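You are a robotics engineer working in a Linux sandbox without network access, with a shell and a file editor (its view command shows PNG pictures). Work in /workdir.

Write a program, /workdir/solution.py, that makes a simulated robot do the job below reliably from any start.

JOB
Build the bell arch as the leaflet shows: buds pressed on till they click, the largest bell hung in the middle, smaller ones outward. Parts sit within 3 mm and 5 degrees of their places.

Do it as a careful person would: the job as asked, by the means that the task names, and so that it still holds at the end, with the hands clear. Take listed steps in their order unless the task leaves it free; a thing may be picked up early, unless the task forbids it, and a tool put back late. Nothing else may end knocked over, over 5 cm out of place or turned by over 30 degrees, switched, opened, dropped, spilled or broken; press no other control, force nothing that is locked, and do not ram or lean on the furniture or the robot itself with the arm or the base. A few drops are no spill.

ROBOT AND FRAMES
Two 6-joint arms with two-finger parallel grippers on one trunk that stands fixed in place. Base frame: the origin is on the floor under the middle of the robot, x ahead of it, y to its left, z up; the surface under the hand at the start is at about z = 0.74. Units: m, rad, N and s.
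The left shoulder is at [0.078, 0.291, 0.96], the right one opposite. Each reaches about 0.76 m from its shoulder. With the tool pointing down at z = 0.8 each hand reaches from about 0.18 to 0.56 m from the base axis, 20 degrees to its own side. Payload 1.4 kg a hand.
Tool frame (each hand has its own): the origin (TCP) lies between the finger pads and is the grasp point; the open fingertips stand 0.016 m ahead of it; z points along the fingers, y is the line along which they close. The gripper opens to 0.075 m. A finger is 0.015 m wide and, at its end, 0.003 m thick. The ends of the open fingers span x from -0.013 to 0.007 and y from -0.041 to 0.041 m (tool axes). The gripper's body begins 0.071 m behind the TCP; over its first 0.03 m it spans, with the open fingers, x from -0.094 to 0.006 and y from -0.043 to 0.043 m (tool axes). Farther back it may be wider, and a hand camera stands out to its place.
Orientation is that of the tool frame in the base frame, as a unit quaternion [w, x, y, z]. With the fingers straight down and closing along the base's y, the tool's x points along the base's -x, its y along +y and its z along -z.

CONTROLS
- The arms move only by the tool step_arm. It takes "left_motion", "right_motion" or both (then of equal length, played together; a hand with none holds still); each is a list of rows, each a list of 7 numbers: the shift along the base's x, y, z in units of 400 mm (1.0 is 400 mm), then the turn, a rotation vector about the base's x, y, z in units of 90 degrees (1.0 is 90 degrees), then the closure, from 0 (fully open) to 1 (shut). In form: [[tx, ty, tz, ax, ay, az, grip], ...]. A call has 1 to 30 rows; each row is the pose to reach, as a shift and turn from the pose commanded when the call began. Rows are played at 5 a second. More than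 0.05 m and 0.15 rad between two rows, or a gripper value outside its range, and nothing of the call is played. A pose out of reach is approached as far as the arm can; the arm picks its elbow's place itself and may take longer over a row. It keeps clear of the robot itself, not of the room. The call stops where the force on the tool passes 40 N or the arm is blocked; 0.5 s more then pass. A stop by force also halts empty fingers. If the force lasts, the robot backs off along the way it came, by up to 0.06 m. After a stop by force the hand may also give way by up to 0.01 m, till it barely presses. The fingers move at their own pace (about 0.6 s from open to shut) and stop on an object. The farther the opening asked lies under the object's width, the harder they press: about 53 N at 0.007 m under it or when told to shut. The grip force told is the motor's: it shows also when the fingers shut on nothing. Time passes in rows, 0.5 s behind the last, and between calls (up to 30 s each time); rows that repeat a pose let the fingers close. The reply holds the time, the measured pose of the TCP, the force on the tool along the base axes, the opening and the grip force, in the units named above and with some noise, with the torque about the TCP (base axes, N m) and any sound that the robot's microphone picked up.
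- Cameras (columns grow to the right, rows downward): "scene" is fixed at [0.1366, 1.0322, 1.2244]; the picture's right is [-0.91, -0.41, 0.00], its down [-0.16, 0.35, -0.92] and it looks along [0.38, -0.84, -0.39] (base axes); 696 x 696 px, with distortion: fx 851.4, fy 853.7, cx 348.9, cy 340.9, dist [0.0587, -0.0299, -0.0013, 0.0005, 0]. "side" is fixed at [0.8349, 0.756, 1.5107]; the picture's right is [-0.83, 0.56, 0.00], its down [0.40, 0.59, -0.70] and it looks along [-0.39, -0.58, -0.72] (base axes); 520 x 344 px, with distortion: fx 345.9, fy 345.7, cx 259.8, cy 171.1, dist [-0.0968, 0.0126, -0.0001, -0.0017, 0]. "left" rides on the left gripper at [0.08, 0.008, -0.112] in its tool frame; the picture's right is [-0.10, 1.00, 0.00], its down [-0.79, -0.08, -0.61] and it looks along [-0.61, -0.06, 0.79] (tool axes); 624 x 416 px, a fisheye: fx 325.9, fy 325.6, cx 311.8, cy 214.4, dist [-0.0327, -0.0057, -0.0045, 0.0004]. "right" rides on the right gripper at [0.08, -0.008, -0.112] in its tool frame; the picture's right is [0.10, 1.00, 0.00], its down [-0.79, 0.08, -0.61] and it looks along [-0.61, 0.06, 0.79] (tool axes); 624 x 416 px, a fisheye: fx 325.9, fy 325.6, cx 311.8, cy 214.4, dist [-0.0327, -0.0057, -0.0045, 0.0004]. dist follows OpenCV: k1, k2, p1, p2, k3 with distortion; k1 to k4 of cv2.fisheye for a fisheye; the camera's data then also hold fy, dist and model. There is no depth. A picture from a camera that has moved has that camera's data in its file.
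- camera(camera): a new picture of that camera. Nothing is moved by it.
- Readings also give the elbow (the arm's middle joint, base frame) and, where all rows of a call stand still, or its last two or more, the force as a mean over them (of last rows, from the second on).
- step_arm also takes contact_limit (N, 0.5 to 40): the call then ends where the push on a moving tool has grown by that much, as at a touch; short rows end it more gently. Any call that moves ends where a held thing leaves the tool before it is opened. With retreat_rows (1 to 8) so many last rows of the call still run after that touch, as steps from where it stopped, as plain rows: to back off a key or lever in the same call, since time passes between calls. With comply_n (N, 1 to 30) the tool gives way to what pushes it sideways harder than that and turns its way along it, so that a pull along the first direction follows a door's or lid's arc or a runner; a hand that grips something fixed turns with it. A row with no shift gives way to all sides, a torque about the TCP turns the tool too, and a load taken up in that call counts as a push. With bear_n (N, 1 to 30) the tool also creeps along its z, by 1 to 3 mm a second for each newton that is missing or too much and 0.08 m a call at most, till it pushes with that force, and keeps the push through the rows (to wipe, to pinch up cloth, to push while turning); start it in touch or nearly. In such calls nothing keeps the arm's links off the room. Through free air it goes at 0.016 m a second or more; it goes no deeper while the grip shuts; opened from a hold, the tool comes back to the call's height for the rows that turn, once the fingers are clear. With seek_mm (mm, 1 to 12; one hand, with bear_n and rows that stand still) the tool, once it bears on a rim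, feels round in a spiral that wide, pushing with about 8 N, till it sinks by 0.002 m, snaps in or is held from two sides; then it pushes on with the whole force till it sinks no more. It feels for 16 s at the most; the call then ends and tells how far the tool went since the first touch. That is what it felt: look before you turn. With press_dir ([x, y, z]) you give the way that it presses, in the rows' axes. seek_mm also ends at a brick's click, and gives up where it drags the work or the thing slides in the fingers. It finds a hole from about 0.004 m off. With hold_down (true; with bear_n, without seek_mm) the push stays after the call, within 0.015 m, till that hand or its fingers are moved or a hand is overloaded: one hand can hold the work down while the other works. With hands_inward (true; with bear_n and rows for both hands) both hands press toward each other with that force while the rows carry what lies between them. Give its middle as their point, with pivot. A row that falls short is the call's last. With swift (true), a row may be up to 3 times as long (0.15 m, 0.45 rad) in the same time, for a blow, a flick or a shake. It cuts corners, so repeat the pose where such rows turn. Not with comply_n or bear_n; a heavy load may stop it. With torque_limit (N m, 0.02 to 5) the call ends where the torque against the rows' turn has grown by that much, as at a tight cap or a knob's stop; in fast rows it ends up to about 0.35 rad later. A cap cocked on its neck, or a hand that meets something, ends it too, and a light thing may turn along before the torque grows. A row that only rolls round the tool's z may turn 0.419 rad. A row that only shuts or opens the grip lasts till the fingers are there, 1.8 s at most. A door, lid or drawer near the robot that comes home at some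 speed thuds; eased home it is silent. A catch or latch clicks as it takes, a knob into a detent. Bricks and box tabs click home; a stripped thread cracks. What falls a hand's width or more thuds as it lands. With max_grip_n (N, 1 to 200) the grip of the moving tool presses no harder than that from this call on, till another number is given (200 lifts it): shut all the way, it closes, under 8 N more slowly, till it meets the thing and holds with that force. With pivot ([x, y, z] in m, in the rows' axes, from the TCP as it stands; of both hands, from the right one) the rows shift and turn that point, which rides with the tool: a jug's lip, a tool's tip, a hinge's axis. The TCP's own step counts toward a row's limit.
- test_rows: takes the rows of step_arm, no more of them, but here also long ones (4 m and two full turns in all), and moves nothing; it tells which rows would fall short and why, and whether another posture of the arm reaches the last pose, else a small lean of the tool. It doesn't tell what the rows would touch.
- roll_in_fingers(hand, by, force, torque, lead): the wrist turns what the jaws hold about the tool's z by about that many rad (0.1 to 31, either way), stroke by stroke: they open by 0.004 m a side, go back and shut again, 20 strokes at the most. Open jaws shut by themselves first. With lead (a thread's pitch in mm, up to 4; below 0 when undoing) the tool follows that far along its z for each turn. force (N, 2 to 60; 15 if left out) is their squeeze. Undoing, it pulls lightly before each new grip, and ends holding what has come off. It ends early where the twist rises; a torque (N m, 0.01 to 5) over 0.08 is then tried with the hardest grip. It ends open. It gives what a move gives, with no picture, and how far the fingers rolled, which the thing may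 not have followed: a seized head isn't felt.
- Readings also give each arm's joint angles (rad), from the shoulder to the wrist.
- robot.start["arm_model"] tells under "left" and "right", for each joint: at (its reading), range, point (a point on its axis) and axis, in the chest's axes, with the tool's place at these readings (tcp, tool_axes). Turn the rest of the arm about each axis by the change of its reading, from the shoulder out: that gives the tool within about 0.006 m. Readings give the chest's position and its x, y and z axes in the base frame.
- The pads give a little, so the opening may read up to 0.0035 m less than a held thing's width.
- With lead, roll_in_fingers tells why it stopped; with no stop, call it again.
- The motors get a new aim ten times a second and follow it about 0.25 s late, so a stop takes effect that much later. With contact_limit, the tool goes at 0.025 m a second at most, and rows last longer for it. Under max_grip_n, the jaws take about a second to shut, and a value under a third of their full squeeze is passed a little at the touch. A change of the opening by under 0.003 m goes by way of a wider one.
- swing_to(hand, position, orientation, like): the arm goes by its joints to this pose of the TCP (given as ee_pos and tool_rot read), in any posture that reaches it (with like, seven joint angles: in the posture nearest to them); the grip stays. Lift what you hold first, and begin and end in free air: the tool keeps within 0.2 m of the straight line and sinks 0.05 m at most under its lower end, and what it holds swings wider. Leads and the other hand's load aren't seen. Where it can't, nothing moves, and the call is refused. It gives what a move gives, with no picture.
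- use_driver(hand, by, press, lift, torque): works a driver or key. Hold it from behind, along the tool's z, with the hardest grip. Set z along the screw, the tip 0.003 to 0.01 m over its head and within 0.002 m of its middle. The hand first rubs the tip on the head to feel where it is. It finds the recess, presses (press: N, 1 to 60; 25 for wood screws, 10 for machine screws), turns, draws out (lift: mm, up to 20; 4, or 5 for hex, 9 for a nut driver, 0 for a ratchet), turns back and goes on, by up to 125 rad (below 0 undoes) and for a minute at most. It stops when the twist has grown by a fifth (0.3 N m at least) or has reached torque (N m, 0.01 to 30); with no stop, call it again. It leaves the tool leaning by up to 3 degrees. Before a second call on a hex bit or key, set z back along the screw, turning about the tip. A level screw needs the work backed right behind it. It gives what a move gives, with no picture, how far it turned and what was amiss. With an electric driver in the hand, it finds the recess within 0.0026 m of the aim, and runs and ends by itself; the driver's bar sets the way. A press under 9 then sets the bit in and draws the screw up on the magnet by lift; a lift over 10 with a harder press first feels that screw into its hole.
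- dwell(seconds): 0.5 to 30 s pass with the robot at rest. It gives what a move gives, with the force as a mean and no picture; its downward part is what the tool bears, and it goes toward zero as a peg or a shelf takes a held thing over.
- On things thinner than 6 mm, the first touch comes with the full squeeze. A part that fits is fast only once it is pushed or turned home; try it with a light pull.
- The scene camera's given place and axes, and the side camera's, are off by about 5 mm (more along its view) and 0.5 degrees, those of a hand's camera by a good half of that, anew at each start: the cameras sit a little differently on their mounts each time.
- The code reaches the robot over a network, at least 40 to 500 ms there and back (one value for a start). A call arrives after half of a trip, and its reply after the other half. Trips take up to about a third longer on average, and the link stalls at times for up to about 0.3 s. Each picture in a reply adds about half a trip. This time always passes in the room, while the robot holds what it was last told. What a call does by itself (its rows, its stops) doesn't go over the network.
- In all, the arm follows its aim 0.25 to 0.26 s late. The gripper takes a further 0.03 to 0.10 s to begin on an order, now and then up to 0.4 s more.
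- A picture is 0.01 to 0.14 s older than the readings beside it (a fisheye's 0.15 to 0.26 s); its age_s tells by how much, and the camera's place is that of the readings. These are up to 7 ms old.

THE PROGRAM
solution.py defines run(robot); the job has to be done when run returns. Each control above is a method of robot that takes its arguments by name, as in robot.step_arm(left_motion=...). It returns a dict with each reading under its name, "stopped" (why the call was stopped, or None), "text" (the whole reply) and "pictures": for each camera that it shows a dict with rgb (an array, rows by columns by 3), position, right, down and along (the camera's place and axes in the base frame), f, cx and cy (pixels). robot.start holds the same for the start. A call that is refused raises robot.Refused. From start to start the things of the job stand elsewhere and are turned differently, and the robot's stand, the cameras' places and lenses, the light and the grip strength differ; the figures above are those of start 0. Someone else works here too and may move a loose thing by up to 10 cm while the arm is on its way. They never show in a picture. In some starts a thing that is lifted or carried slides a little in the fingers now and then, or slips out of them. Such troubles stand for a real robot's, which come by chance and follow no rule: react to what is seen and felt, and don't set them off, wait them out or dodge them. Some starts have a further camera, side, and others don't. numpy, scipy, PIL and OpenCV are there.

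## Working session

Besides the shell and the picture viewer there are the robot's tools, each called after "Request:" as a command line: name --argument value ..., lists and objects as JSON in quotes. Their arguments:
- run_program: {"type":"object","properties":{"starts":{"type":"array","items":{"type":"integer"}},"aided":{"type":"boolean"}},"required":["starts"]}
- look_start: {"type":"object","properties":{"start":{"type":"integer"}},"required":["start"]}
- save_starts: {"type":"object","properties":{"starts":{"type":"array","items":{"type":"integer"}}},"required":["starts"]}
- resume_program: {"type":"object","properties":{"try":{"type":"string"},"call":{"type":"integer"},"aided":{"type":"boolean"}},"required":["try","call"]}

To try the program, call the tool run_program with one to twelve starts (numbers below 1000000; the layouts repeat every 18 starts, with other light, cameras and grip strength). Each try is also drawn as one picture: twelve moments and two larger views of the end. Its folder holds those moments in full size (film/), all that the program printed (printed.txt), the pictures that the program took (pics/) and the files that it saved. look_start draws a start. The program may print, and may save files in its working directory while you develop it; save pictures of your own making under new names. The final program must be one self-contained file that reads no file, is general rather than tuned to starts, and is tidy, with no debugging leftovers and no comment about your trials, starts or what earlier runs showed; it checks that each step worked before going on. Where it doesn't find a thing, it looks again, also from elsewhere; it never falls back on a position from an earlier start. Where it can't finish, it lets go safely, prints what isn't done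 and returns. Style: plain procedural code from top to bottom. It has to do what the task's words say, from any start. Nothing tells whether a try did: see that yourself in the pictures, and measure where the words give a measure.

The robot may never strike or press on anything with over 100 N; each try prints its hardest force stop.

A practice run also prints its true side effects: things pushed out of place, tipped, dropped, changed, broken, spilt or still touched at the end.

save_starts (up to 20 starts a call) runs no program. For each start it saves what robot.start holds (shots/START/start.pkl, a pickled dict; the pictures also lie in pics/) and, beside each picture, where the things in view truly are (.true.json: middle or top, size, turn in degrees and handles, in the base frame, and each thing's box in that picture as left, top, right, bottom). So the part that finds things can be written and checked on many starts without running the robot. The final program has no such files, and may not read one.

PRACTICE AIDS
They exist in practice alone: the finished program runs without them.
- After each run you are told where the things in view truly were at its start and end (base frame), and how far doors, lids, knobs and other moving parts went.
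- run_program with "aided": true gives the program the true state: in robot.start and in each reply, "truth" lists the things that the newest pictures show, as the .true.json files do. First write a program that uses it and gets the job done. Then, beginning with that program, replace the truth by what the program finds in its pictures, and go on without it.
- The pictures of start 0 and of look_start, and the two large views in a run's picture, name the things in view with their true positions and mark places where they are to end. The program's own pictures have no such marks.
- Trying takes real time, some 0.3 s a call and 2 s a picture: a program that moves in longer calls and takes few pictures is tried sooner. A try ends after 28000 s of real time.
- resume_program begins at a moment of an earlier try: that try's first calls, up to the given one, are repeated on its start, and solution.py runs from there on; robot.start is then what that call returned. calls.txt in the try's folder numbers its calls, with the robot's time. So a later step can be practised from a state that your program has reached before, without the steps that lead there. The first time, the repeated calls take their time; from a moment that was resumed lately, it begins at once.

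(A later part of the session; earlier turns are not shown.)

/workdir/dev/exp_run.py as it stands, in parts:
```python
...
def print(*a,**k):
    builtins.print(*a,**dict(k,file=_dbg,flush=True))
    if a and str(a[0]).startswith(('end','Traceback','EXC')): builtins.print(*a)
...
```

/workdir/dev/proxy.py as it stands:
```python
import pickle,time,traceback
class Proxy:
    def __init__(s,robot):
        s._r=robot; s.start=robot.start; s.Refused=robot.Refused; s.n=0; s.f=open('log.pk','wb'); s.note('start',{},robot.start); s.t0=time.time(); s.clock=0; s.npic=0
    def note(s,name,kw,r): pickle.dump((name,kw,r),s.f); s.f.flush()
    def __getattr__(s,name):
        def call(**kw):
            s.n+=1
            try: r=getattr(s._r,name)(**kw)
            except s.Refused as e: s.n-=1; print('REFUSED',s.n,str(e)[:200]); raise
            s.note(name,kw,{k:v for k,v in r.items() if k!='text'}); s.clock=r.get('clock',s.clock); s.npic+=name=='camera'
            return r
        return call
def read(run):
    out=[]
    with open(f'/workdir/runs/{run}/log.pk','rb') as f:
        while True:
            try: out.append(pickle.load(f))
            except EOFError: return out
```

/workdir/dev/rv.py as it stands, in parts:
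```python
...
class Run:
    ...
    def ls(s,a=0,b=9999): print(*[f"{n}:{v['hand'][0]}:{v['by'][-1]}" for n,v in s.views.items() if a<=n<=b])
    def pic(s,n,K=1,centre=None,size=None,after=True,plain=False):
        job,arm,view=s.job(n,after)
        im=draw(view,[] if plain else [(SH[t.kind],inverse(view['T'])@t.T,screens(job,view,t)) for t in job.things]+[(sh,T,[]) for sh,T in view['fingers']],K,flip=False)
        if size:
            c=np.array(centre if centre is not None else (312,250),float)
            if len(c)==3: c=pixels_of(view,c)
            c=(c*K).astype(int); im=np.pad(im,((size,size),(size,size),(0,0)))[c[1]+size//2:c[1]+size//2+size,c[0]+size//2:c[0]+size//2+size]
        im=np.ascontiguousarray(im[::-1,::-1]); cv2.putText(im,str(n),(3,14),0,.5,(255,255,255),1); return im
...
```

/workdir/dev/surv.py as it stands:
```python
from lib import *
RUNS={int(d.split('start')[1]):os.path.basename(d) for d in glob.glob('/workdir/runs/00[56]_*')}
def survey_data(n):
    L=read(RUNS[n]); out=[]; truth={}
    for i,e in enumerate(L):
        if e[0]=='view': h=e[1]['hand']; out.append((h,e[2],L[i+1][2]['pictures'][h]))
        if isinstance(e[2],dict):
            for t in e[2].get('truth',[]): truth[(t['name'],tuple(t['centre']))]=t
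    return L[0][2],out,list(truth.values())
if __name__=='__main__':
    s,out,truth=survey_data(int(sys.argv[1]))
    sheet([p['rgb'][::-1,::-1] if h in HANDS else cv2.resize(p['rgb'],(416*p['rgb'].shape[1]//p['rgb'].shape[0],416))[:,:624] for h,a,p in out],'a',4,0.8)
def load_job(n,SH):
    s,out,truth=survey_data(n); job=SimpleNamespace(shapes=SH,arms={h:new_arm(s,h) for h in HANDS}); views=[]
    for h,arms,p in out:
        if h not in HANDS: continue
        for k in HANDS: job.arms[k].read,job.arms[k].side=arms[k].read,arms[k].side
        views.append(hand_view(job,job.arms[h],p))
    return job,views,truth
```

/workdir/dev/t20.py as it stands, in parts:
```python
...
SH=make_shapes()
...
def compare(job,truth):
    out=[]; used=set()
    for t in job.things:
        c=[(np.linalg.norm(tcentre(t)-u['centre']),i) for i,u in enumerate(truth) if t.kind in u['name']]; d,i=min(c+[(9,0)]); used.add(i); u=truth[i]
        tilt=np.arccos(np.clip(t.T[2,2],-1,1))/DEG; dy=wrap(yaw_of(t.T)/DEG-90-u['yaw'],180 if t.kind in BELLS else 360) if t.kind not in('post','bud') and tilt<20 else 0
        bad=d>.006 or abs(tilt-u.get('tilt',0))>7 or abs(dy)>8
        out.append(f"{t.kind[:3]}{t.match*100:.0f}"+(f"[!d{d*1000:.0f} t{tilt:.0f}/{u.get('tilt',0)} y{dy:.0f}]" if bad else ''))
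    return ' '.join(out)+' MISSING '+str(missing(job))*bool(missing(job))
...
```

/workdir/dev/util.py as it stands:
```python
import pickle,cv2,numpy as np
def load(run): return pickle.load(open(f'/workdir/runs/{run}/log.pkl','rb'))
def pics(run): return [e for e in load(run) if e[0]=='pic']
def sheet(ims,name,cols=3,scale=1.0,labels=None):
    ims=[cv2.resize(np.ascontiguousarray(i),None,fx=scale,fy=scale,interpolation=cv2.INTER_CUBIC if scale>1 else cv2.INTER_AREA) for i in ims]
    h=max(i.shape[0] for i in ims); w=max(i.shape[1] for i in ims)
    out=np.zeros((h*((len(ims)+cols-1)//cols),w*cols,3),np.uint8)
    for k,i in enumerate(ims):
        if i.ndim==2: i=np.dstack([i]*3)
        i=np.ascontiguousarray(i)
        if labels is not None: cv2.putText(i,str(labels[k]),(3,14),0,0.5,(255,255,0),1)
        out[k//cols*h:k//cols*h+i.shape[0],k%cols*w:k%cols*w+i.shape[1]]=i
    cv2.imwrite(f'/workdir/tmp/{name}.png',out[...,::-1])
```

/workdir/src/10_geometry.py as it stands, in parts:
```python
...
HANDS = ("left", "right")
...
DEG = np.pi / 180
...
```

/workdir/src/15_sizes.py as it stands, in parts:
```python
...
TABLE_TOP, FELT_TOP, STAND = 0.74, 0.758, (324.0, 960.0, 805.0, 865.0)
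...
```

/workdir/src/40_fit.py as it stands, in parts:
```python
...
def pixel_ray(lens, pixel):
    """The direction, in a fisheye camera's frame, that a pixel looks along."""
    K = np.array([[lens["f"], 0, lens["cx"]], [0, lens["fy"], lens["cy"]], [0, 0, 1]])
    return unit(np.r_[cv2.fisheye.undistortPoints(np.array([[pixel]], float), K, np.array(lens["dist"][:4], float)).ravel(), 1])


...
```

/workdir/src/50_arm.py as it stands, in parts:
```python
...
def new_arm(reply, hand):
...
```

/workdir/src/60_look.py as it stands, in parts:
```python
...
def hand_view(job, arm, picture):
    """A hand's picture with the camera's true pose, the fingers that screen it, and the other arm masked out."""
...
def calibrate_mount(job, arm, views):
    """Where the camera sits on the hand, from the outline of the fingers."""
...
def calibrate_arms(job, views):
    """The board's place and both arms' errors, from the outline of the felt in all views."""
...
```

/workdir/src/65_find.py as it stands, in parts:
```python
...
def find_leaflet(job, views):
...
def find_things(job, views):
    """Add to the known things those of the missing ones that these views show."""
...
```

```bash
cd /workdir && cat src/85_plinth.py src/90_main.py; cat dev/exp_run.py; cat build.sh; cat dev/cfg.py
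```

```text
# ---------------------------------------------------------------- bringing the plinth within reach
# The plinth is too wide for the fingers. It is pinched by the wall of a socket, and that end is lifted a little and drawn along.

WALL_GAP, TOW_LIFT, TOW_STROKE = 0.031, 0.01, 0.07


def socket_mouth(slot):
    return np.array([SOCKET_X, slot * SPAN, 35]) * MM


def lies_flat(job, T):
    return T[2, 2] > np.cos(3 * DEG) and all(on_board(job, apply(T, socket_mouth(slot)), -0.015) for slot in (-1, 1))


def laid_flat(T):
    return flat_frame(*T[:2, 3], FELT_TOP, yaw_of(T))


def can_build(job):
    """Whether the plinth lies flat on the board and the hands can reach all places of the arch."""
    plinth = things_of(job, "plinth")[0]
    bare = SimpleNamespace(**dict(vars(job), things=[plinth] + things_of(job, "leaflet")))
    return lies_flat(job, plinth.T) and all(choices(future, new_thing(kind, None), spot).risks.min() < 0.8
                                            for kind in STEPS for future in [when_due(bare, kind)] for spot in goals_of(future, kind))


def towed(job, T, slot, by):
    """The plinth's pose when a socket is drawn by so much. It trails like a cart, more sharply while it overhangs the board."""
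    axle = 0.34 if on_board(job, apply(T, socket_mouth(-slot)), 0.03) else 0.22
    for _ in range(10):
        T = nudged(T, np.r_[by, 0, 0, -slot * (by @ T[:3, 0]) / axle] / 10, socket_mouth(slot))
    return T


def wall_pinches(slot):
    """Tool poses, in the plinth's frame, with the corner of one fingertip deep in a socket and the other finger outside."""
    poses = []
    for outward, headings in ((slot * Y_AXIS, (0, np.pi)), (X_AXIS, (np.pi / 2, -np.pi / 2))):
        for heading, tilt in ((heading, tilt * DEG) for heading in headings for tilt in range(16, 53, 6)):
            R, sunk = tool_axes(heading, tilt), 0.007 * turn(2, heading) @ (np.cos(2 * tilt), 0, np.sin(2 * tilt))
            poses.append(frame(R, socket_mouth(slot) + (WALL_GAP / 2 - 0.001) * outward - sunk - R @ (0.0065, 0, 0.016)))
    return np.array(poses)


def best_hitch(job, T, slot, by, solids):
    """The mark, arm and tool pose that are best for drawing a socket by so much."""
    local = wall_pinches(slot)
    tools, ends = T @ local, towed(job, T, slot, by) @ local
    ways = np.stack([tools, backed(tools), ends, backed(ends)], 1)
    return best_of(job, lambda arm: rate(job, arm, ways, np.full(len(local), WALL_GAP), solids) - 1.5 * np.abs(local[:, 2, 2] + 0.83), tools)


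def plan_tow(job):
    """Short strokes (socket, shift, plinth's pose after) that bring the plinth behind the board's ribs.

    While one end is too far out to be reached, the other is drawn past its goal.
    """
    T, strokes = laid_flat(things_of(job, "plinth")[0].T), []
    goal = job.board @ (flat_frame(0.008, 0, 0, np.pi) if T[:3, 0] @ job.board[:3, 0] < -0.5 else flat_frame(0.035, 0, 0, 0))
    solids = fixed_solids("left") + solids_of(things_of(job, "leaflet")[0])
    for _ in range(15):
        misses = [(slot, (apply(goal, socket_mouth(slot) + past * slot * Y_AXIS) - apply(T, socket_mouth(slot))))
                  for past in (0.0, 0.035) for slot in (-1, 1)]
        misses = sorted(misses[:2], key=lambda miss: -np.linalg.norm(miss[1])) + misses[2:] * (not lies_flat(job, T))
        options = ((slot, unit(miss) * min(np.linalg.norm(miss), TOW_STROKE)) for slot, miss in misses
                   if np.linalg.norm(miss) > 0.012 and (lies_flat(job, T) or miss @ T[:3, 1] * slot > -0.3 * np.linalg.norm(miss)))
        slot, by = next((option for option in options if best_hitch(job, T, *option, solids)[0] > 0.2), (0, None))
        if not slot:
            break
        T = towed(job, T, slot, by)
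        strokes.append((slot, by, T))
    return strokes


def plan_clearing(job, strokes):
    """A move that takes a part out of the way of the plinth or of the hand that draws it, or None."""
    swept = [solid(T, (0, 0, 0.03), (0.05, 0.195, 0.05), 0.012) for _, _, T in strokes]
    swept += [solid(frame(), apply(T, socket_mouth(slot)) - back * by + (-0.06, 0, 0.17), (0.1, 0.06, 0.1), 0.012)
              for slot, by, T in strokes for back in (0, 1)]
    done = SimpleNamespace(**dict(vars(job), things=[new_thing("plinth", strokes[-1][2])] + job.things))
    for thing in (thing for thing in job.things if thing.kind in STEPS and thing.moves < 3):
        if gaps(apply(thing.T, job.shapes[thing.kind]["skin"])[None], 0.0, swept)[0] < 0:
            future = when_due(done, thing.kind)
            future.reserved = [(R, centre, half, 0.025) for R, centre, half, _ in swept]
            move = plan_route(future, thing, choices(job, thing, lying_at(thing.T)), [choices(future, thing, spot) for spot in goals_of(future, thing.kind)])
            if move:
                return move
    return None


def refit_plinth(job, views, guesses, slot):
    """Fit the plinth from each of some poses, turning about a socket, and keep the best. False if the pictures show it at none."""
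    plinth, tries = things_of(job, "plinth")[0], []
    for T in guesses:
        tilt = 0.008 if lies_flat(job, T) else 0.06
        tries.append(match_shape(job, plinth, T, views, [0.004, 0.004, 0.002 + tilt / 15, tilt, tilt, 0.04], (24, 12, 6, 3, 2), 300, 4.0, socket_mouth(slot)))
    found = best_match(tries)
    print("  plinth", [round(t["match"], 2) for t in tries])
    if found["match"] > 0.42:
        plinth.T = laid_flat(found["T"]) if lies_flat(job, found["T"]) else found["T"]
    return found["match"] > 0.42


def tow(job, slot, by):
    """One stroke, pulling till the soft arm has got there. The plinth is then looked at anew."""
    plinth = things_of(job, "plinth")[0]
    mark, arm, tool = best_hitch(job, plinth.T, slot, by, obstacles(job, job.arms["left"], plinth))
    grip = SimpleNamespace(gap=WALL_GAP, point=(inverse(plinth.T) @ tool)[:3, 3], widths=(0.011, 0.024), force=200)
    print("  hitch", round(mark, 2), arm.hand, np.arccos(-tool[2, 2]) / DEG)
    if np.isinf(mark) or not take(job, SimpleNamespace(thing=plinth, hand=arm.hand, grip=grip, take=tool)):
        return
    start, local = plinth.T, inverse(plinth.T) @ pose(arm)
    for share in (0, 0, 0, 0.35, 0.7, 1, 1, 1):
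        aim = shifted(towed(job, start, slot, share * by) @ local, TOW_LIFT * UP)
        if not (holds(arm) and glide(job, arm, aim, 0.006, touching=True)):
            break
    print("  drawn", misfit(pose(arm), aim) * np.repeat([1000, 1 / DEG], 3), arm.force, arm.opening)
    glide(job, arm, shifted(pose(arm), -1.2 * TOW_LIFT * UP), 0.004)
    let_go(job, arm, 0.006)
    views = [take_view(job, arm)]
    views += filter(None, [look_at(job, middle_of(plinth), views, 0.3)])
    guesses = [nudged(plinth.T, np.r_[0, 0, 0, 0, 0, yaw * DEG], socket_mouth(slot)) for yaw in (0, -5, 5)]
    if not refit_plinth(job, views, guesses + [laid_flat(T) for T in guesses] + [start], slot):
        lose(job, plinth)


def bring_plinth(job):
    """The first step of the leaflet. A plinth that lies too far out or askew is drawn in, as far as that succeeds."""
    while "plinth" not in missing(job) or search(job, "plinth"):
        strokes = plan_tow(job) if job.tows < 30 and not can_build(job) else []
        if not strokes:
            return True
        job.tows += 1
        move = plan_clearing(job, strokes)
        if move:
            do_move(job, move)
        else:
            tow(job, *strokes[0][:2])
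    return False


# ---------------------------------------------------------------- the job

STEPS = ("post", "lintel", "bud", "large", "medium", "small", "tiny")


def prepare(robot):
    """Look the table over, find the arms' errors and find the things."""
    shapes = make_shapes()
    job = SimpleNamespace(robot=robot, shapes=shapes, grips=usable_grips(shapes), things=[], refused=[], reserved=[],
                          early=False, upright=False, tows=0, arms={hand: new_arm(robot.start, hand) for hand in HANDS}, safe_height=0.86)
    views = survey(job)
    for hand in HANDS:
        calibrate_mount(job, job.arms[hand], [view for view in views if view["hand"] == hand])
    calibrate_arms(job, views)
    find_leaflet(job, views)
    find_things(job, views)
    return job


def left_to_do(job):
    return [kind for kind in STEPS if len(arch_parts(job, kind)) < KIT[kind]]


def next_move(job, kind):
    for thing in job.things:
        if thing.kind in BELLS and not thing.placed and thing.T[2, 2] < 0.9:
            add_rim_grips(job, thing)
    return (kind in STEPS[:2] and plan_fetch(job)) or plan_move(job, kind)


def put_all_in(job, kind):
    """One step of the leaflet. False if it cannot be finished."""
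    doubts = 0
    for _ in range(30):
        if not arch_parts(job, "post") and not bring_plinth(job):
            break
        loose = [thing for thing in things_of(job, kind) if not thing.placed]
        if kind not in left_to_do(job) or doubts > 1 or not (loose or search(job, kind)):
            break
        move = next_move(job, kind)
        if move:
            do_move(job, move)
        elif loose:
            print("no move", kind)
            doubts += 1
            lose(job, loose[0])
    return kind not in left_to_do(job)


def build_arch(job):
    """Take the steps in their order, and hang anew any bell that the last look does not find at its place."""
    if not all(search(job, kind) for kind in ("plinth", "post") if kind in missing(job)):
        return
    for _ in range(3):
        if not all(put_all_in(job, kind) for kind in STEPS):
            return
        job.upright, views = set_upright(job), []
        for thing in arch_parts(job, *BELLS):
            if not confirm(job, thing, views):
                lose(job, thing)
        if not left_to_do(job):
            return


def run(robot):
    job = prepare(robot)
    build_arch(job)
    for arm in job.arms.values():
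        park(job, arm)
    for kind in left_to_do(job):
        print("Not done:", KIT[kind] - len(arch_parts(job, kind)), "of", KIT[kind], kind)
    if not job.upright:
        print("Not done: the arch was not seen to stand upright")


# dev harness: logs, state dumps, resume
import sys,copy,pickle,os,time,traceback; sys.path.insert(0,'/workdir/dev')
from proxy import Proxy
import builtins; _dbg=open('dbg.txt','w')
def print(*a,**k):
    builtins.print(*a,**dict(k,file=_dbg,flush=True))
    if a and str(a[0]).startswith(('end','Traceback','EXC')): builtins.print(*a)
np.set_printoptions(precision=1,suppress=True,linewidth=200)
CFG=dict(resume=None,stop=None); exec(open('/workdir/dev/cfg.py').read(),CFG)
_do_move,_prepare,_take_view,_run=do_move,prepare,take_view,run
def _state(job): return copy.deepcopy({k:v for k,v in vars(job).items() if k not in('robot','shapes','grips')})
def do_move(job,move):
    pickle.dump(_state(job),open(f'state{job.robot.n}.pkl','wb')); g=move.grip
    print(f"#{job.robot.n} t{job.robot.clock:.0f} r{time.time()-job.robot.t0:.0f} {move.thing.kind} {'goal %d'%move.spot.slot if move.spot.goal else 'rest'} {move.hand} {g.name} {g.tilt} p{move.pitch} m{move.risk:.1f} from",(middle_of(move.thing)*1000).round(),flush=True)
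    if CFG['stop']==move.thing.kind or job.robot.n>1150: raise RuntimeError('stop')
    return _do_move(job,move)
_tow,_lose,_set_upright=tow,lose,set_upright
def tow(job,slot,by):
    pickle.dump(_state(job),open(f'state{job.robot.n}.pkl','wb')); P=things_of(job,'plinth')[0].T
    print(f"#{job.robot.n} t{job.robot.clock:.0f} tow",slot,by*1000,'from',(P[:3,3]*1000).round(),round(yaw_of(P)/DEG),round(np.arccos(P[2,2])/DEG,1)); return _tow(job,slot,by)
def lose(job,thing):
    n=job.robot.n; r=_lose(job,thing); print(f'  LOSE #{n}-{job.robot.n}',thing.kind,(middle_of(thing)*1000).round(),r and (middle_of(things_of(job,thing.kind)[-1])*1000).round()); return r
def set_upright(job):
    pickle.dump(_state(job),open(f'state{job.robot.n}.pkl','wb')); print(f'#{job.robot.n} upright'); return _set_upright(job)
def take_view(job,arm):
    job.robot.note('view',{'hand':arm.hand,'by':[f.name for f in traceback.extract_stack()[-4:-1]],'n':job.robot.n+1},_state(job))
    return _take_view(job,arm)
def prepare(robot):
    if not CFG['resume']:
        job=_prepare(robot); print('found',[(t.kind[:3],round(t.match*100)) for t in job.things],'missing',missing(job)); return job
    run_,n=CFG['resume']; robot.n=n
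    return SimpleNamespace(robot=robot,shapes=make_shapes(),grips=usable_grips(make_shapes()),**pickle.load(open(f'/workdir/runs/{run_}/state{n}.pkl','rb')))
_left_to_do=left_to_do; _LEFT=[None]
def left_to_do(job):
    _LEFT[0]=_left_to_do(job); return _LEFT[0]
def run(robot):
    robot=Proxy(robot)
    try: _run(robot)
    except Exception: print('EXC',traceback.format_exc()[-600:])
    print('end',robot.n,robot.clock,round(time.time()-robot.t0),'left',_LEFT[0])
#!/bin/bash
cd /workdir; cat src/*.py $@ > solution.py; python -c "import ast;ast.parse(open('solution.py').read())" && wc -l solution.py
resume=None
```

```bash
cd /workdir && cat dev/t77.py; cat dev/rv.py; cat dev/t74.py; cat dev/top.py; cat dev/proxy.py; python dev/t77.py 013_start22 014_start20; cat runs/013_start22/dbg.txt | tail -30; cat runs/014_start20/dbg.txt | tail -30
```

```text
from rv import *
for s in sys.argv[1:]:
    R=Run(s); print(s,end=': ')
    for n,(name,kw,r) in R.calls.items():
        if r.get('heard'):
            k=max(k for k in R.views if k<n); print(n,r['heard'],R.views[k]['by'][-2][:6],end=' | ')
    print()
from lib import *
import copy
_f='/workdir/tmp/shapes.pkl'
if not os.path.exists(_f) or os.path.getmtime(_f)<max(os.path.getmtime(f'/workdir/src/{k}.py') for k in('15_sizes','20_shapes')): pickle.dump(make_shapes(),open(_f,'wb'))
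SH=pickle.load(open(_f,'rb'))
class Run:
    def __init__(s,name):
        s.L=read(name); s.calls={}; s.views={}; n=0; last=None
        for e in s.L[1:]:
            if e[0]=='view':
                n=e[1]['n']-1; s.views[n+1]=dict(e[1],state=e[2])
                if last: s.views[last]['after']=e[2]
                last=n+1
            else: n+=1; s.calls[n]=e
    def job(s,n,after=False):
        v=s.views[n]; job=SimpleNamespace(shapes=SH,**copy.deepcopy(v['state'])); arm=job.arms[v['hand']]
        view=hand_view(job,arm,s.calls[n][2]['pictures'][v['hand']])
        if after and 'after' in v:
            job=SimpleNamespace(shapes=SH,**copy.deepcopy(v['after'])); a=job.arms[v['hand']]; a.read,a.side=arm.read,arm.side; arm=a
        if arm.held is not None: arm.held.T=pose(arm)@arm.grasp
        return job,arm,view
    def truth(s,n): return s.calls[n][2].get('truth',[])
    def ls(s,a=0,b=9999): print(*[f"{n}:{v['hand'][0]}:{v['by'][-1]}" for n,v in s.views.items() if a<=n<=b])
    def pic(s,n,K=1,centre=None,size=None,after=True,plain=False):
        job,arm,view=s.job(n,after)
        im=draw(view,[] if plain else [(SH[t.kind],inverse(view['T'])@t.T,screens(job,view,t)) for t in job.things]+[(sh,T,[]) for sh,T in view['fingers']],K,flip=False)
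        if size:
            c=np.array(centre if centre is not None else (312,250),float)
            if len(c)==3: c=pixels_of(view,c)
            c=(c*K).astype(int); im=np.pad(im,((size,size),(size,size),(0,0)))[c[1]+size//2:c[1]+size//2+size,c[0]+size//2:c[0]+size//2+size]
        im=np.ascontiguousarray(im[::-1,::-1]); cv2.putText(im,str(n),(3,14),0,.5,(255,255,255),1); return im
    def moves(s,a,b):
        for n in range(a,b+1):
            name,kw,r=s.calls[n]
            if name!='step_arm': print(n,name); continue
            h='left' if 'left_motion' in kw else 'right'; m=np.array(kw[h+'_motion'])
            print(n,h[0],len(m),(m[-1,:3]*400).round(1),(m[-1,3:6]*90).round(1),'->',(np.array(r[h+'_ee_pos'])*1000).round(1),'F',r[h+'_ft_force'],'w',round(r[h+'_gripper_width']*1000,1),r['stopped'] or '',{k:v for k,v in r.items() if not k.startswith(('left','right','chest')) and k not in('stopped','clock','truth','pictures','taken') or ' hand ' in k} or '',{k:v for k,v in kw.items() if 'motion' not in k} or '')
def history(R,names,a=0,b=9999):
    seen={}
    for n in sorted(R.views):
        for t in R.truth(n):
            if any(k in t['name'] for k in names) and a<=n<=b:
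                key=(t['name'],tuple(t['centre']),t.get('tilt'))
                if key not in seen: seen[key]=n; print(n,t['name'][-8:],[round(v*1000) for v in t['centre']],t['yaw'],t.get('tilt'),end=' | ')
    print()
from rv import *
def mv(R,a,b):
    for n in range(a,b+1):
        name,kw,r=R.calls[n]
        if name!='step_arm': print(n,name,[(kind_of(t['name']),[round(v*1000) for v in t['centre']],t.get('tilt')) for t in r.get('truth',[]) if KIND in t['name']]); continue
        h='left' if 'left_motion' in kw else 'right'; m=np.array(kw[h+'_motion'])
        print(n,h[0],len(m),(np.array(r[h+'_ee_pos'])*1000).round(),'F',np.round(r[h+'_ft_force']),'w',round(r[h+'_gripper_width']*1000,1),r[h+'_gripper_force'],(r['stopped'] or '')[:90],r.get('heard',''),[k[:60] for k in r if ' hand ' in k] or '')
if __name__=='__main__':
  for spec in sys.argv[1:]:
    run,KIND,a,b=spec.split(':'); print('==',spec); mv(Run(run),int(a),int(b))
from rv import *
GR=usable_grips(SH)
def load_world(n):
    job=SimpleNamespace(shapes=SH,grips={k:list(v) for k,v in GR.items()},refused=[],reserved=[],early=False,tows=0,upright=False); job.arms,job.board,job.things=pickle.load(open(f'../tmp/world{n}.pkl','rb'))
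    for t in job.things: vars(t).update({k:v for k,v in vars(new_thing(t.kind,t.T)).items() if k not in vars(t)})
    return job
def load_state(run,n):
    return SimpleNamespace(shapes=SH,grips={k:list(v) for k,v in GR.items()},**pickle.load(open(f'../runs/{run}/state{n}.pkl','rb')))
def top(job,label='',extra=(),K=520):
    im=np.full((int(.75*K),int(1.35*K),3),(190,150,110),np.uint8)
    def px(p): p=np.atleast_2d(p); return np.c_[(.85-p[:,1])*K,(.87-p[:,0])*K].astype(np.int32)
    def poly(T,x,y,c,fill=True):
        P=px(apply(T,[(a*x,b*y,0) for a,b in((1,1),(1,-1),(-1,-1),(-1,1))])); cv2.fillPoly(im,[P],c) if fill else cv2.polylines(im,[P],True,c)
    poly(job.board,.16,.43,(90,110,170)); poly(frame(),.162,.48,(60,60,60))
    for s in(1,-1):
        poly(job.board@frame(p=(.1,s*.26,0)),.02,.02,(160,110,60)); poly(job.board@frame(p=(-.0655,s*.1,0)),.015,.005,(160,110,60))
        for r in(.535,.655): cv2.circle(im,tuple(px(np.array([.06,s*.3,0]))[0].tolist()),int(r*K),(220,220,220))
    for t in job.things:
        c={'plinth':(90,30,20),'lintel':(130,40,30),'post':(20,20,20),'leaflet':(255,255,255),'bud':(255,120,0)}.get(t.kind,(255,230,0))
        if t.kind=='plinth':
            poly(t.T,.05,.195,c); [cv2.circle(im,tuple(px(apply(t.T,(.018,s*.165,0)))[0].tolist()),4,(0,0,0),-1) for s in(1,-1)]; continue
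        for p in px(apply(t.T,SH[t.kind]['spots'][::2])): cv2.circle(im,tuple(p.tolist()),0,c)
    for T,x,y in extra: poly(T,x,y,(0,255,0),False)
    cv2.putText(im,str(label),(4,16),0,.6,(0,0,0),2); return im
if __name__=='__main__': sheet([top(load_world(int(a)),a) for a in sys.argv[1:]],'a',2,1)
import pickle,time,traceback
class Proxy:
    def __init__(s,robot):
        s._r=robot; s.start=robot.start; s.Refused=robot.Refused; s.n=0; s.f=open('log.pk','wb'); s.note('start',{},robot.start); s.t0=time.time(); s.clock=0; s.npic=0
    def note(s,name,kw,r): pickle.dump((name,kw,r),s.f); s.f.flush()
    def __getattr__(s,name):
        def call(**kw):
            s.n+=1
            try: r=getattr(s._r,name)(**kw)
            except s.Refused as e: s.n-=1; print('REFUSED',s.n,str(e)[:200]); raise
            s.note(name,kw,{k:v for k,v in r.items() if k!='text'}); s.clock=r.get('clock',s.clock); s.npic+=name=='camera'
            return r
        return call
def read(run):
    out=[]
    with open(f'/workdir/runs/{run}/log.pk','rb') as f:
        while True:
            try: out.append(pickle.load(f))
            except EOFError: return out
013_start22: 
014_start20: 
end before P[0.453, 0.21, 0.775]/0 p-3.9/3 p-4.1/3 l-8.6/4 b-9.1/3 b-9.9/3
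  crest 1.8033524467243942 left [ 0.7  0.  -0.7]
  lean 0.52 [-4.5  1.2  0.2] 0.31063929749079866
end view P[0.453, 0.21, 0.775]/0 p-3.9/3 p-4.1/3 l-8.6/4 b-9.1/3 b-9.9/3
  pushed [ 0.5 -0.1  2. ] [-8.9  1.  -0.8]
  lean 0.47 [ 5.1  0.7 -0. ] 0.2977931577747626
end view P[0.454, 0.21, 0.776]/1 p+9.1/6 p+8.9/6 l+19.4/6 b+19.9/6 b+20.1/6
end after 0.015 P[0.454, 0.21, 0.775]/0 p+0.1/0 p-0.1/0 l+0.4/1 b-0.1/0 b+0.1/0
  lean 0.48 [0.5 0.1 0.3] 0.1860694300378287
end 30 s P[0.454, 0.21, 0.775]/0 p+0.1/0 p-0.1/0 l+0.4/1 b-0.1/0 b+0.1/0
  crest 1.7980730450337086 left [ 0.7  0.  -0.7]
  lean 0.5 [-1.3  1.6  1. ] 0.3138416997682749
end view P[0.454, 0.21, 0.775]/0 p+0.1/0 p-0.1/0 l+0.4/1 b-0.1/0 b+0.1/0
  pushed [ 3.  -0.3  4.6] [-2.1  1.5  3.5]
  lean 0.48 [5.9 1.9 0.1] 0.2980295556164276
end view P[0.454, 0.21, 0.777]/2 p+10.1/7 p+10.9/7 l+22.4/7 b+22.9/7 b+23.1/7
end after 0.019 P[0.454, 0.21, 0.775]/0 p+0.1/0 p+0.9/0 l+0.4/1 b+0.9/0 b+0.1/0
  lean 0.5 [ 0.3 -0.1  0.3] 0.17331036871158154
end 30 s P[0.454, 0.21, 0.775]/0 p+0.1/0 p+0.9/0 l+0.4/1 b+0.9/0 b+0.1/0
end 549 969.9 181 left None
end before P[0.459, 0.2, 0.775]/0 p-4.2/3 p-5.2/3 l-8.6/4 b-10.3/3 b-8.3/3
  crest 1.2346405783790937 left [-0.3  0.  -0.9]
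  lean 0.46 [-3.8 -0.4  0.3] 0.27175218982642796
end view P[0.459, 0.2, 0.775]/0 p-4.2/3 p-5.2/3 l-8.6/4 b-10.3/3 b-8.3/3
  pushed [-3.   1.3 -3. ] [ 1.1 -0.8  3.9]
  lean 0.48 [ 2.5 -0.1  0.6] 0.17694972349556515
end view P[0.459, 0.2, 0.775]/0 p+4.1/3 p+2.9/3 l+8.7/3 b+8.0/3 b+9.2/3
end after 0.012 P[0.459, 0.2, 0.775]/0 p+0.9/0 p-1.1/0 l-0.4/1 b-1.1/0 b+0.9/0
  lean 0.57 [-0.2 -0.2  0.5] 0.18963195460714924
end 30 s P[0.459, 0.2, 0.775]/0 p+0.9/0 p-1.1/0 l-0.4/1 b-1.1/0 b+0.9/0
  crest 1.2345590167744294 left [-0.3  0.  -0.9]
  lean 0.48 [-1.  -0.7  0.5] 0.27916098980088944
end view P[0.459, 0.2, 0.775]/0 p+0.9/0 p-1.1/0 l-0.4/1 b-1.1/0 b+0.9/0
  pushed [-2.2 -0.3 -1.2] [-4.1  2.4 -2.3]
  lean 0.49 [ 3.  -0.1  0.7] 0.16886505259075782
end view P[0.459, 0.2, 0.775]/0 p+4.1/3 p+2.9/3 l+9.8/3 b+9.1/3 b+10.1/3
end after 0.009 P[0.459, 0.2, 0.775]/0 p+0.9/0 p-1.1/0 l-0.4/1 b-1.1/0 b+0.9/0
  lean 0.57 [-0.1 -0.1  0.2] 0.18384641150057196
end 30 s P[0.459, 0.2, 0.775]/0 p+0.9/0 p-1.1/0 l-0.4/1 b-1.1/0 b+0.9/0
end 806 1630.2 166 left None
```

```bash
cd /workdir && cat runs/012_start31/dbg.txt | head -60; cat dev/lib.py; cat dev/t20.py; ls tmp/*.pkl; grep -A16 "^13" tmp/layouts.txt | head -30
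```

```text
found [('lea', 0), ('pli', 66), ('lin', 72), ('pos', 58), ('med', 56), ('bud', 65), ('tin', 60), ('tin', 58), ('sma', 56), ('med', 60), ('lar', 58), ('bud', 61), ('sma', 57), ('pos', 59)] missing []
#28 t47 r119 post goal -1 right belly 58 p0.0 m0.5 from [620. -54. 821.]
  take [-0.8 -0.  -0.5] 25.4 0.66
  lower 0 0 True [0.8 0.9 5.8] [ 0.  -0.5  2.3] []
  home -0.3 [0.3 0.1 0.3] [-0.7  1.   3.5]
  home -1.2 [-0.   0.1  1.2] [-2.  -0.1  5.8]
  down 0.0
  check post 0.77 206 [-2.1 -0.5  0.7] [0.1 0.2 0. ]
no move post
  LOSE #59-64 post [448.  61. 773.] [448. -41. 773.]
no move post
  LOSE #64-69 post [448. -41. 773.] [447. 108. 773.]
Not done: 1 of 2 post
Not done: 1 of 1 lintel
Not done: 2 of 2 bud
Not done: 1 of 1 large
Not done: 2 of 2 medium
Not done: 2 of 2 small
Not done: 2 of 2 tiny
Not done: the arch was not seen to stand upright
end 70 134.4 236 left ['post', 'lintel', 'bud', 'large', 'medium', 'small', 'tiny']
import glob,os,sys,time,pickle
os.environ.setdefault('OMP_NUM_THREADS','1')
sys.path.insert(0,'/workdir/dev')
for _f in sorted(glob.glob('/workdir/src/*.py')): exec(compile(open(_f).read(),_f,'exec'))
from util import sheet
from proxy import read
np.set_printoptions(precision=2,suppress=True,linewidth=170)
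COL=[(0,255,0),(0,255,255),(255,255,0),(255,0,255),(255,128,0),(120,120,255),(255,0,0)]
def draw(view,items,K=2,crop=None,flip=True):
    im=cv2.resize((255*(view['rgb'].clip(0,255)/255.)**0.75).astype(np.uint8),None,fx=K,fy=K,interpolation=cv2.INTER_CUBIC); allp=[]
    for shape,T,screens in items:
        P,N,st,px=visible_outline(view,shape,T,screens); allp.append(px)
        for u,s in zip(px,st): cv2.circle(im,tuple(int(v) for v in (u+0.5)*K),0 if K<3 else 1,COL[s],-1)
    if crop:
        p=allp[0]; c=((p.min(0)+p.max(0))/2*K).astype(int) if len(p) else np.array([300,200])*K
        im=np.pad(im,((crop,crop),(crop,crop),(0,0)))[c[1]+crop//2:c[1]+crop//2+crop,c[0]+crop//2:c[0]+crop//2+crop]
    return im[::-1,::-1] if flip and view['lens']['model']=='fisheye' else im
def kind_of(name): return [k for k in ('large','medium','small','tiny','bud','post','lintel','plinth','board','leaflet') if k in name][0]
from surv import *
SH=make_shapes()
def tcentre(t):
    s=SH[t.kind]; lo,hi=s['spots'].min(0),s['spots'].max(0)
    if t.kind in BELLS: hi[2]=BELLS[t.kind][1]*MM
    return apply(t.T,(lo+hi)/2*[1,1,1]) if t.kind!='leaflet' else apply(t.T,[.0965,0,.1325])
def compare(job,truth):
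    out=[]; used=set()
    for t in job.things:
        c=[(np.linalg.norm(tcentre(t)-u['centre']),i) for i,u in enumerate(truth) if t.kind in u['name']]; d,i=min(c+[(9,0)]); used.add(i); u=truth[i]
        tilt=np.arccos(np.clip(t.T[2,2],-1,1))/DEG; dy=wrap(yaw_of(t.T)/DEG-90-u['yaw'],180 if t.kind in BELLS else 360) if t.kind not in('post','bud') and tilt<20 else 0
        bad=d>.006 or abs(tilt-u.get('tilt',0))>7 or abs(dy)>8
        out.append(f"{t.kind[:3]}{t.match*100:.0f}"+(f"[!d{d*1000:.0f} t{tilt:.0f}/{u.get('tilt',0)} y{dy:.0f}]" if bad else ''))
    return ' '.join(out)+' MISSING '+str(missing(job))*bool(missing(job))
if __name__=='__main__':
  for n in [int(a) for a in sys.argv[1:]] or sorted(RUNS):
    job,views,truth=load_job(n,SH); job.things=[]
    for h in HANDS: calibrate_mount(job,job.arms[h],[v for v in views if v['hand']==h])
    calibrate_arms(job,views); t0=time.time(); find_leaflet(job,views); t1=time.time(); find_things(job,views)
    print(n,f'{t1-t0:.0f}+{time.time()-t1:.0f}s',compare(job,truth),flush=True)
    pickle.dump((job.arms,job.board,job.things),open(f'../tmp/world{n}.pkl','wb'))
    if len(sys.argv)==2: sheet([draw(v,[(SH[t.kind],inverse(v['T'])@t.T,screens(job,v,t)) for t in job.things],1)[100:] for v in views],'a',3,1)
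def world(n):
    job,views,truth=load_job(n,SH); job.arms,job.board,job.things=pickle.load(open(f'../tmp/world{n}.pkl','rb'))
    for v in views:
        arm=job.arms[v['hand']]; v['T']=tool_pose(arm.base,link_angles(arm,v['read'],v['side']))@arm.mount
        v['fingers']=[(s,T) for (s,_),T in zip(v['fingers'],finger_places(arm.mount,.075))]
    return job,views,truth
tmp/ba_003_start10.pkl
tmp/ba_003_start9.pkl
tmp/cal.pkl
tmp/close.pkl
tmp/free.pkl
tmp/shapes.pkl
tmp/t44.pkl
tmp/t55.pkl
tmp/world0.pkl
tmp/world1.pkl
tmp/world11.pkl
tmp/world12.pkl
tmp/world13.pkl
tmp/world14.pkl
tmp/world16.pkl
tmp/world17.pkl
tmp/world2.pkl
tmp/world3.pkl
tmp/world4.pkl
tmp/world5.pkl
tmp/world6.pkl
tmp/world7.pkl
tmp/world8.pkl
```

```bash
cd /workdir && cat dev/surv.py; cat dev/util.py; cd dev; cat > t80.py <<'E'
from rv import *
R=Run('012_start31'); R.ls(0,70)
print([ (t['name'],t['centre'],t.get('tilt'),t['yaw']) for t in R.L[0][2]['truth']])
ns=[n for n in R.views if n<29]
sheet([R.pic(n,1,plain=True) for n in ns[:9]],'a',3,1)
E
python t80.py
```

```text
from lib import *
RUNS={int(d.split('start')[1]):os.path.basename(d) for d in glob.glob('/workdir/runs/00[56]_*')}
def survey_data(n):
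    L=read(RUNS[n]); out=[]; truth={}
    for i,e in enumerate(L):
        if e[0]=='view': h=e[1]['hand']; out.append((h,e[2],L[i+1][2]['pictures'][h]))
        if isinstance(e[2],dict):
            for t in e[2].get('truth',[]): truth[(t['name'],tuple(t['centre']))]=t
    return L[0][2],out,list(truth.values())
if __name__=='__main__':
    s,out,truth=survey_data(int(sys.argv[1]))
    sheet([p['rgb'][::-1,::-1] if h in HANDS else cv2.resize(p['rgb'],(416*p['rgb'].shape[1]//p['rgb'].shape[0],416))[:,:624] for h,a,p in out],'a',4,0.8)
def load_job(n,SH):
    s,out,truth=survey_data(n); job=SimpleNamespace(shapes=SH,arms={h:new_arm(s,h) for h in HANDS}); views=[]
    for h,arms,p in out:
        if h not in HANDS: continue
        for k in HANDS: job.arms[k].read,job.arms[k].side=arms[k].read,arms[k].side
        views.append(hand_view(job,job.arms[h],p))
    return job,views,truth
import pickle,cv2,numpy as np
def load(run): return pickle.load(open(f'/workdir/runs/{run}/log.pkl','rb'))
def pics(run): return [e for e in load(run) if e[0]=='pic']
def sheet(ims,name,cols=3,scale=1.0,labels=None):
    ims=[cv2.resize(np.ascontiguousarray(i),None,fx=scale,fy=scale,interpolation=cv2.INTER_CUBIC if scale>1 else cv2.INTER_AREA) for i in ims]
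    h=max(i.shape[0] for i in ims); w=max(i.shape[1] for i in ims)
    out=np.zeros((h*((len(ims)+cols-1)//cols),w*cols,3),np.uint8)
    for k,i in enumerate(ims):
        if i.ndim==2: i=np.dstack([i]*3)
        i=np.ascontiguousarray(i)
        if labels is not None: cv2.putText(i,str(labels[k]),(3,14),0,0.5,(255,255,0),1)
        out[k//cols*h:k//cols*h+i.shape[0],k%cols*w:k%cols*w+i.shape[1]]=i
    cv2.imwrite(f'/workdir/tmp/{name}.png',out[...,::-1])
2:l:survey 4:l:survey 6:l:survey 8:l:survey 10:l:survey 12:l:survey 14:l:survey 16:r:survey 18:r:survey 20:r:survey 22:r:survey 24:r:survey 26:r:survey 28:r:survey 31:r:take 33:r:take 42:r:do_move 45:r:line_up 47:r:line_up 50:r:line_up 56:r:is_down 59:r:put_in 61:r:look_at 64:l:look_at 66:l:look_at 69:r:look_at
[('rosewood plinth', [0.494, 0.048, 0.775], 0, -90.0), ('turned post', [0.662, 0.219, 0.807], 46, -54.0), ('turned post', [0.619, -0.054, 0.83], 0, -23.0), ('lintel', [0.34, 0.048, 0.799], 0, -90.0), ('tiny brass bell', [0.34, -0.283, 0.78], 0, 165.0), ('small brass bell', [0.574, 0.463, 0.783], 0, 51.0), ('medium brass bell', [0.474, -0.322, 0.786], 0, 178.0), ('large brass bell', [0.636, 0.315, 0.759], 94, 78.0), ('medium brass bell', [0.327, 0.428, 0.786], 0, -128.0), ('small brass bell', [0.293, -0.344, 0.783], 0, 2.0), ('tiny brass bell', [0.4, -0.326, 0.78], 0, 64.0), ('brass bud', [0.438, 0.268, 0.778], 0, -98.0), ('brass bud', [0.57, -0.372, 0.778], 0, 2.0), ('blue felt board', [0.424, 0.048, 0.755], 0, -90.0)]
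```

View /workdir/tmp/a.png

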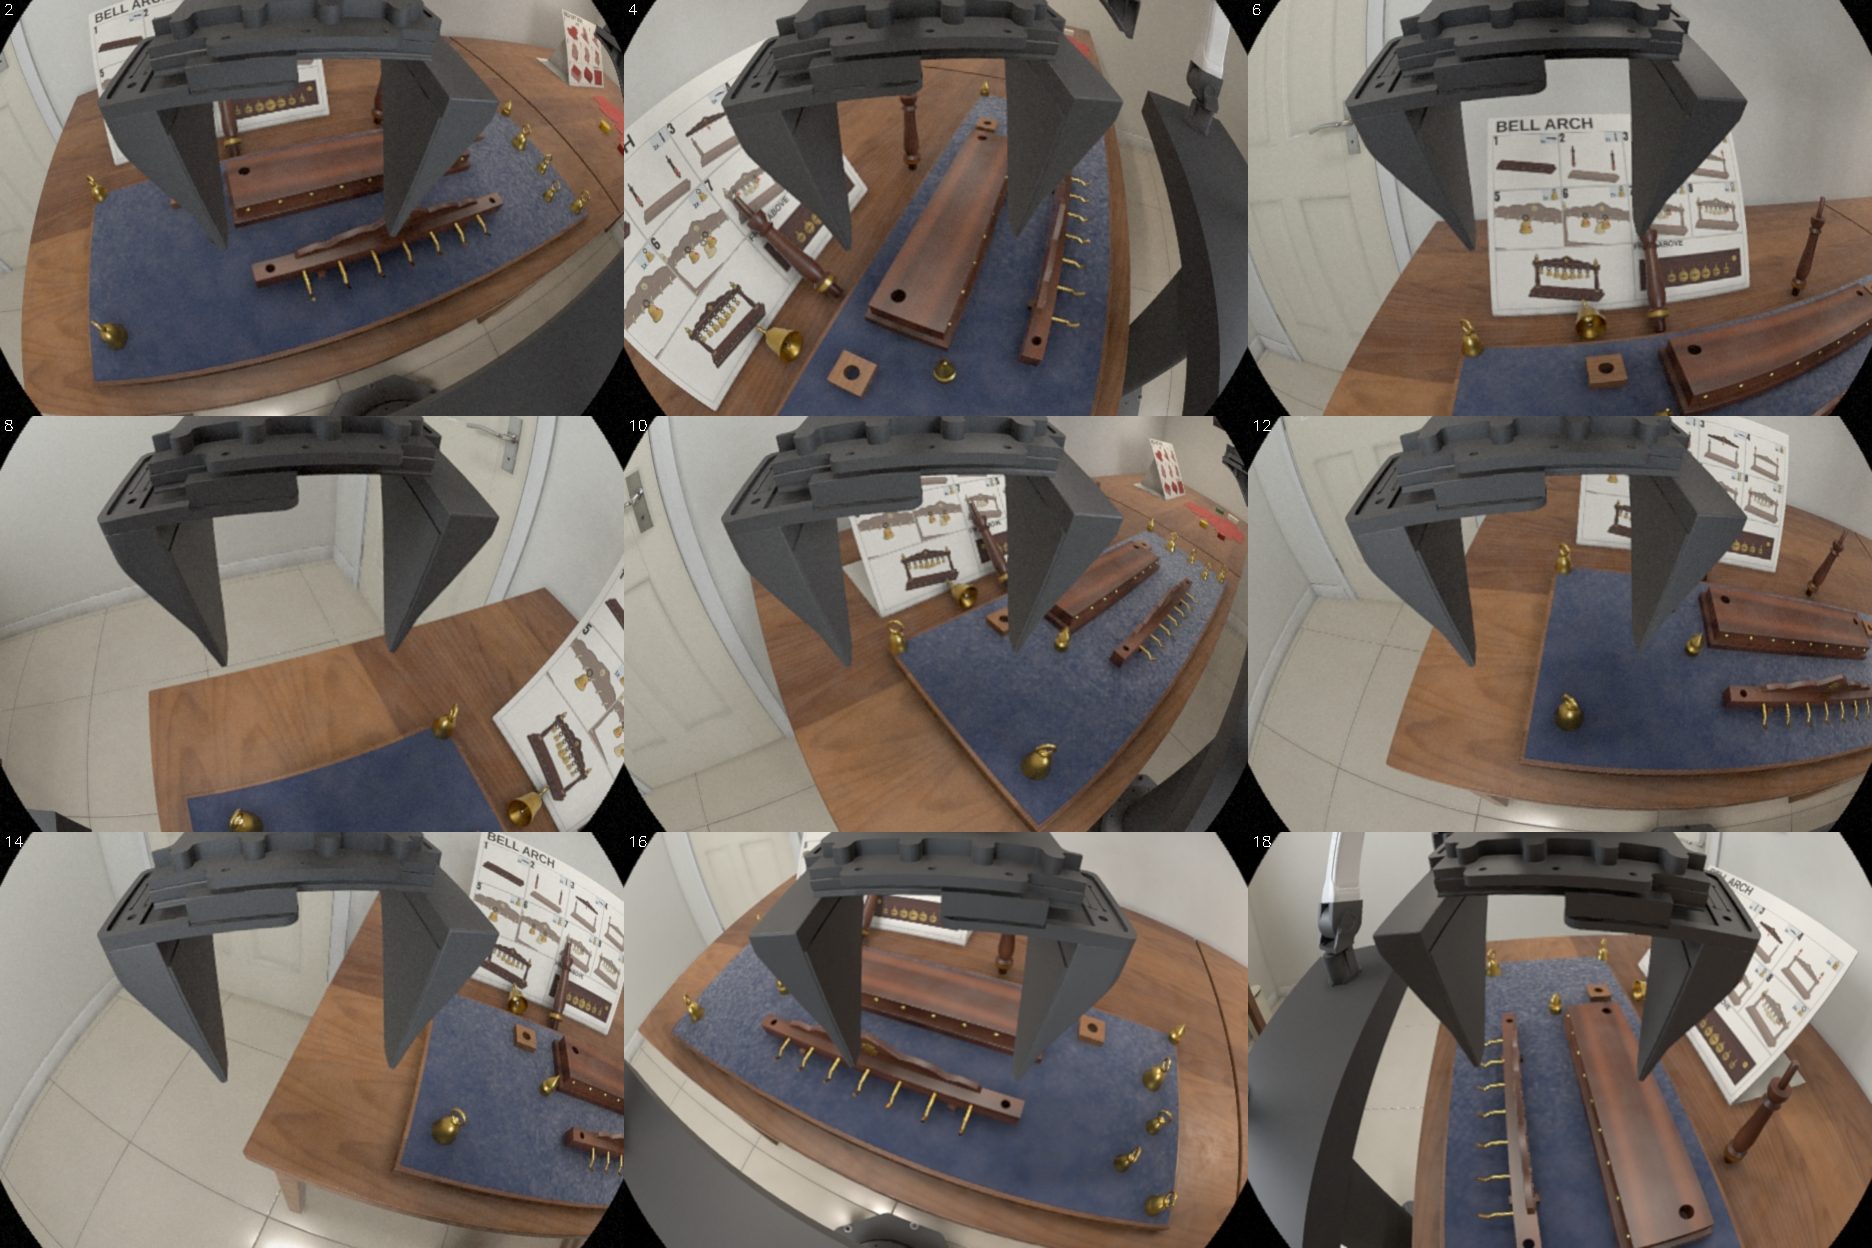

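```bash
cd /workdir/dev; cat > sv2.py <<'E'
from t20 import *
def load_survey(run):
    f=f'../tmp/sv_{run}.pkl'
    if not os.path.exists(f):
        out=[]; truth={}; 
        with open(f'/workdir/runs/{run}/log.pk','rb') as h:
            L=[]
            while len([e for e in L if e[0]=='camera'])<14: L.append(pickle.load(h))
        for i,e in enumerate(L):
            if e[0]=='view': hd=e[1]['hand']; arms=e[2]['arms'] if 'arms' in e[2] else e[2]; out.append((hd,arms,L[i+1][2]['pictures'][hd]))
            if isinstance(e[2],dict):
                for t in e[2].get('truth',[]): truth[(t['name'],tuple(t['centre']))]=t
        s=L[0][2]; s['pictures']={k:v for k,v in s['pictures'].items() if k in HANDS}
        pickle.dump((s,out,list(truth.values())),open(f,'wb'))
    s,out,truth=pickle.load(open(f,'rb'))
    job=SimpleNamespace(shapes=SH,arms={h:new_arm(s,h) for h in HANDS},things=[]); views=[]
    for h,arms,p in out:
        for k in HANDS: job.arms[k].read,job.arms[k].side=arms[k].read,arms[k].side
        views.append(hand_view(job,job.arms[h],p))
    g=f'../tmp/cal_{run}.pkl'
    if not os.path.exists(g):
        for h in HANDS: calibrate_mount(job,job.arms[h],[v for v in views if v['hand']==h])
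        calibrate_arms(job,views); find_leaflet(job,views)
        pickle.dump((job.arms,job.board,job.things,[(v['T'],[T for _,T in v['fingers']]) for v in views]),open(g,'wb'))
    job.arms,job.board,job.things,vs=pickle.load(open(g,'rb'))
    for v,(T,fs) in zip(views,vs): v['T']=T; v['fingers']=[(s,F) for (s,_),F in zip(v['fingers'],fs)]
    return job,views,truth
if __name__=='__main__':
    for run in sys.argv[1:]:
        job,views,truth=load_survey(run); t1=time.time(); find_things(job,views)
        print(run,f'{time.time()-t1:.0f}s',compare(job,truth),flush=True)
        pickle.dump((job.arms,job.board,job.things),open(f'../tmp/w_{run}.pkl','wb'))
E
cat > t81.py <<'E'
from sv2 import *
import t20, lib
job,views,truth=load_survey(sys.argv[1])
_id=identify
def identify(job,views,view,pixel,kinds):
    f=_id(job,views,view,pixel,kinds)
    eye, ray = view["T"][:3, 3], view["T"][:3, :3] @ pixel_ray(view["lens"], pixel); spot = eye + ray * (FELT_TOP + 0.01 - eye[2]) / ray[2]
    print('id',(spot*1000).round(),f and (f['kind'],round(f['match'],2),f['count'],(f['T'][:3,3]*1000).round(),round(np.arccos(f['T'][2,2])/DEG))); return f
lib.identify=identify
find_things(job,views); print(compare(job,truth))
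E
python t81.py 012_start31; python t81.py 010_start13
```

```text
id [329. 435. 768.] ('medium', 0.56, 275, array([328., 430., 756.]), 0)
id [437. 269. 768.] ('bud', 0.65, 155, array([438., 268., 758.]), 1)
id [ 340. -285.  768.] ('tiny', 0.6, 252, array([ 340., -283.,  757.]), 0)
id [ 399. -326.  768.] ('tiny', 0.58, 234, array([ 400., -326.,  757.]), 0)
id [ 291. -343.  768.] ('small', 0.56, 297, array([ 292., -344.,  757.]), 0)
id [ 491. -333.  768.] ('medium', 0.6, 288, array([ 474., -323.,  756.]), 0)
id [614. 316. 768.] ('large', 0.58, 248, array([607., 315., 760.]), 90)
id [ 571. -373.  768.] ('bud', 0.61, 154, array([ 570., -373.,  757.]), 0)
id [578. 466. 768.] ('small', 0.57, 264, array([577., 465., 757.]), 1)
id [610. 223. 768.] ('post', 0.41, 486, array([605., 217., 743.]), 41)
id [464.   9. 768.] ('post', 0.59, 35, array([462., -17., 764.]), 83)
lea0 pli66 lin72 pos58 med56 bud65 tin60 tin58 sma56 med60 lar58 bud61 sma57 pos59[!d220 t83/0 y0] MISSING 
id [329. 436. 768.] ('medium', 0.5, 293, array([329., 429., 756.]), 1)
id [438. 269. 768.] ('bud', 0.63, 149, array([439., 268., 758.]), 0)
id [ 340. -284.  768.] ('tiny', 0.6, 253, array([ 340., -283.,  757.]), 0)
id [ 400. -326.  768.] ('tiny', 0.58, 259, array([ 400., -326.,  757.]), 0)
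id [ 291. -343.  768.] ('small', 0.56, 302, array([ 292., -344.,  758.]), 0)
id [ 490. -331.  768.] ('medium', 0.61, 283, array([ 474., -323.,  757.]), 0)
id [615. 316. 768.] ('large', 0.57, 250, array([611., 313., 756.]), 89)
id [ 571. -373.  768.] ('bud', 0.61, 157, array([ 570., -373.,  757.]), 0)
id [580. 466. 768.] ('small', 0.53, 268, array([579., 465., 757.]), 0)
id [610. 223. 768.] ('post', 0.42, 440, array([602., 218., 745.]), 44)
id [612. 222. 768.] ('post', 0.49, 439, array([600., 219., 747.]), 46)
id [330.  -6. 768.] ('small', 0.32, 24, array([333., -33., 771.]), 91)
id [331. -51. 768.] ('small', 0.23, 34, array([333., -32., 756.]), 0)
id [341. 163. 768.] ('small', 0.23, 128, array([354., 155., 774.]), 73)
id [616. 217. 768.] ('post', 0.32, 421, array([610., 217., 748.]), 42)
id [330. -94. 768.] ('large', 0.13, 299, array([345., -53., 780.]), 73)
id [613. 213. 768.] ('post', 0.18, 268, array([607., 211., 744.]), 85)
id [613. 221. 768.] ('post', 0.46, 509, array([601., 218., 746.]), 46)
id [612. 215. 768.] ('post', 0.25, 463, array([626., 238., 745.]), 31)
lea0 pli65 lin72 pos59 med50 bud63 tin60 tin58 sma56 med61 lar57 bud61 sma53 pos49 MISSING 
```

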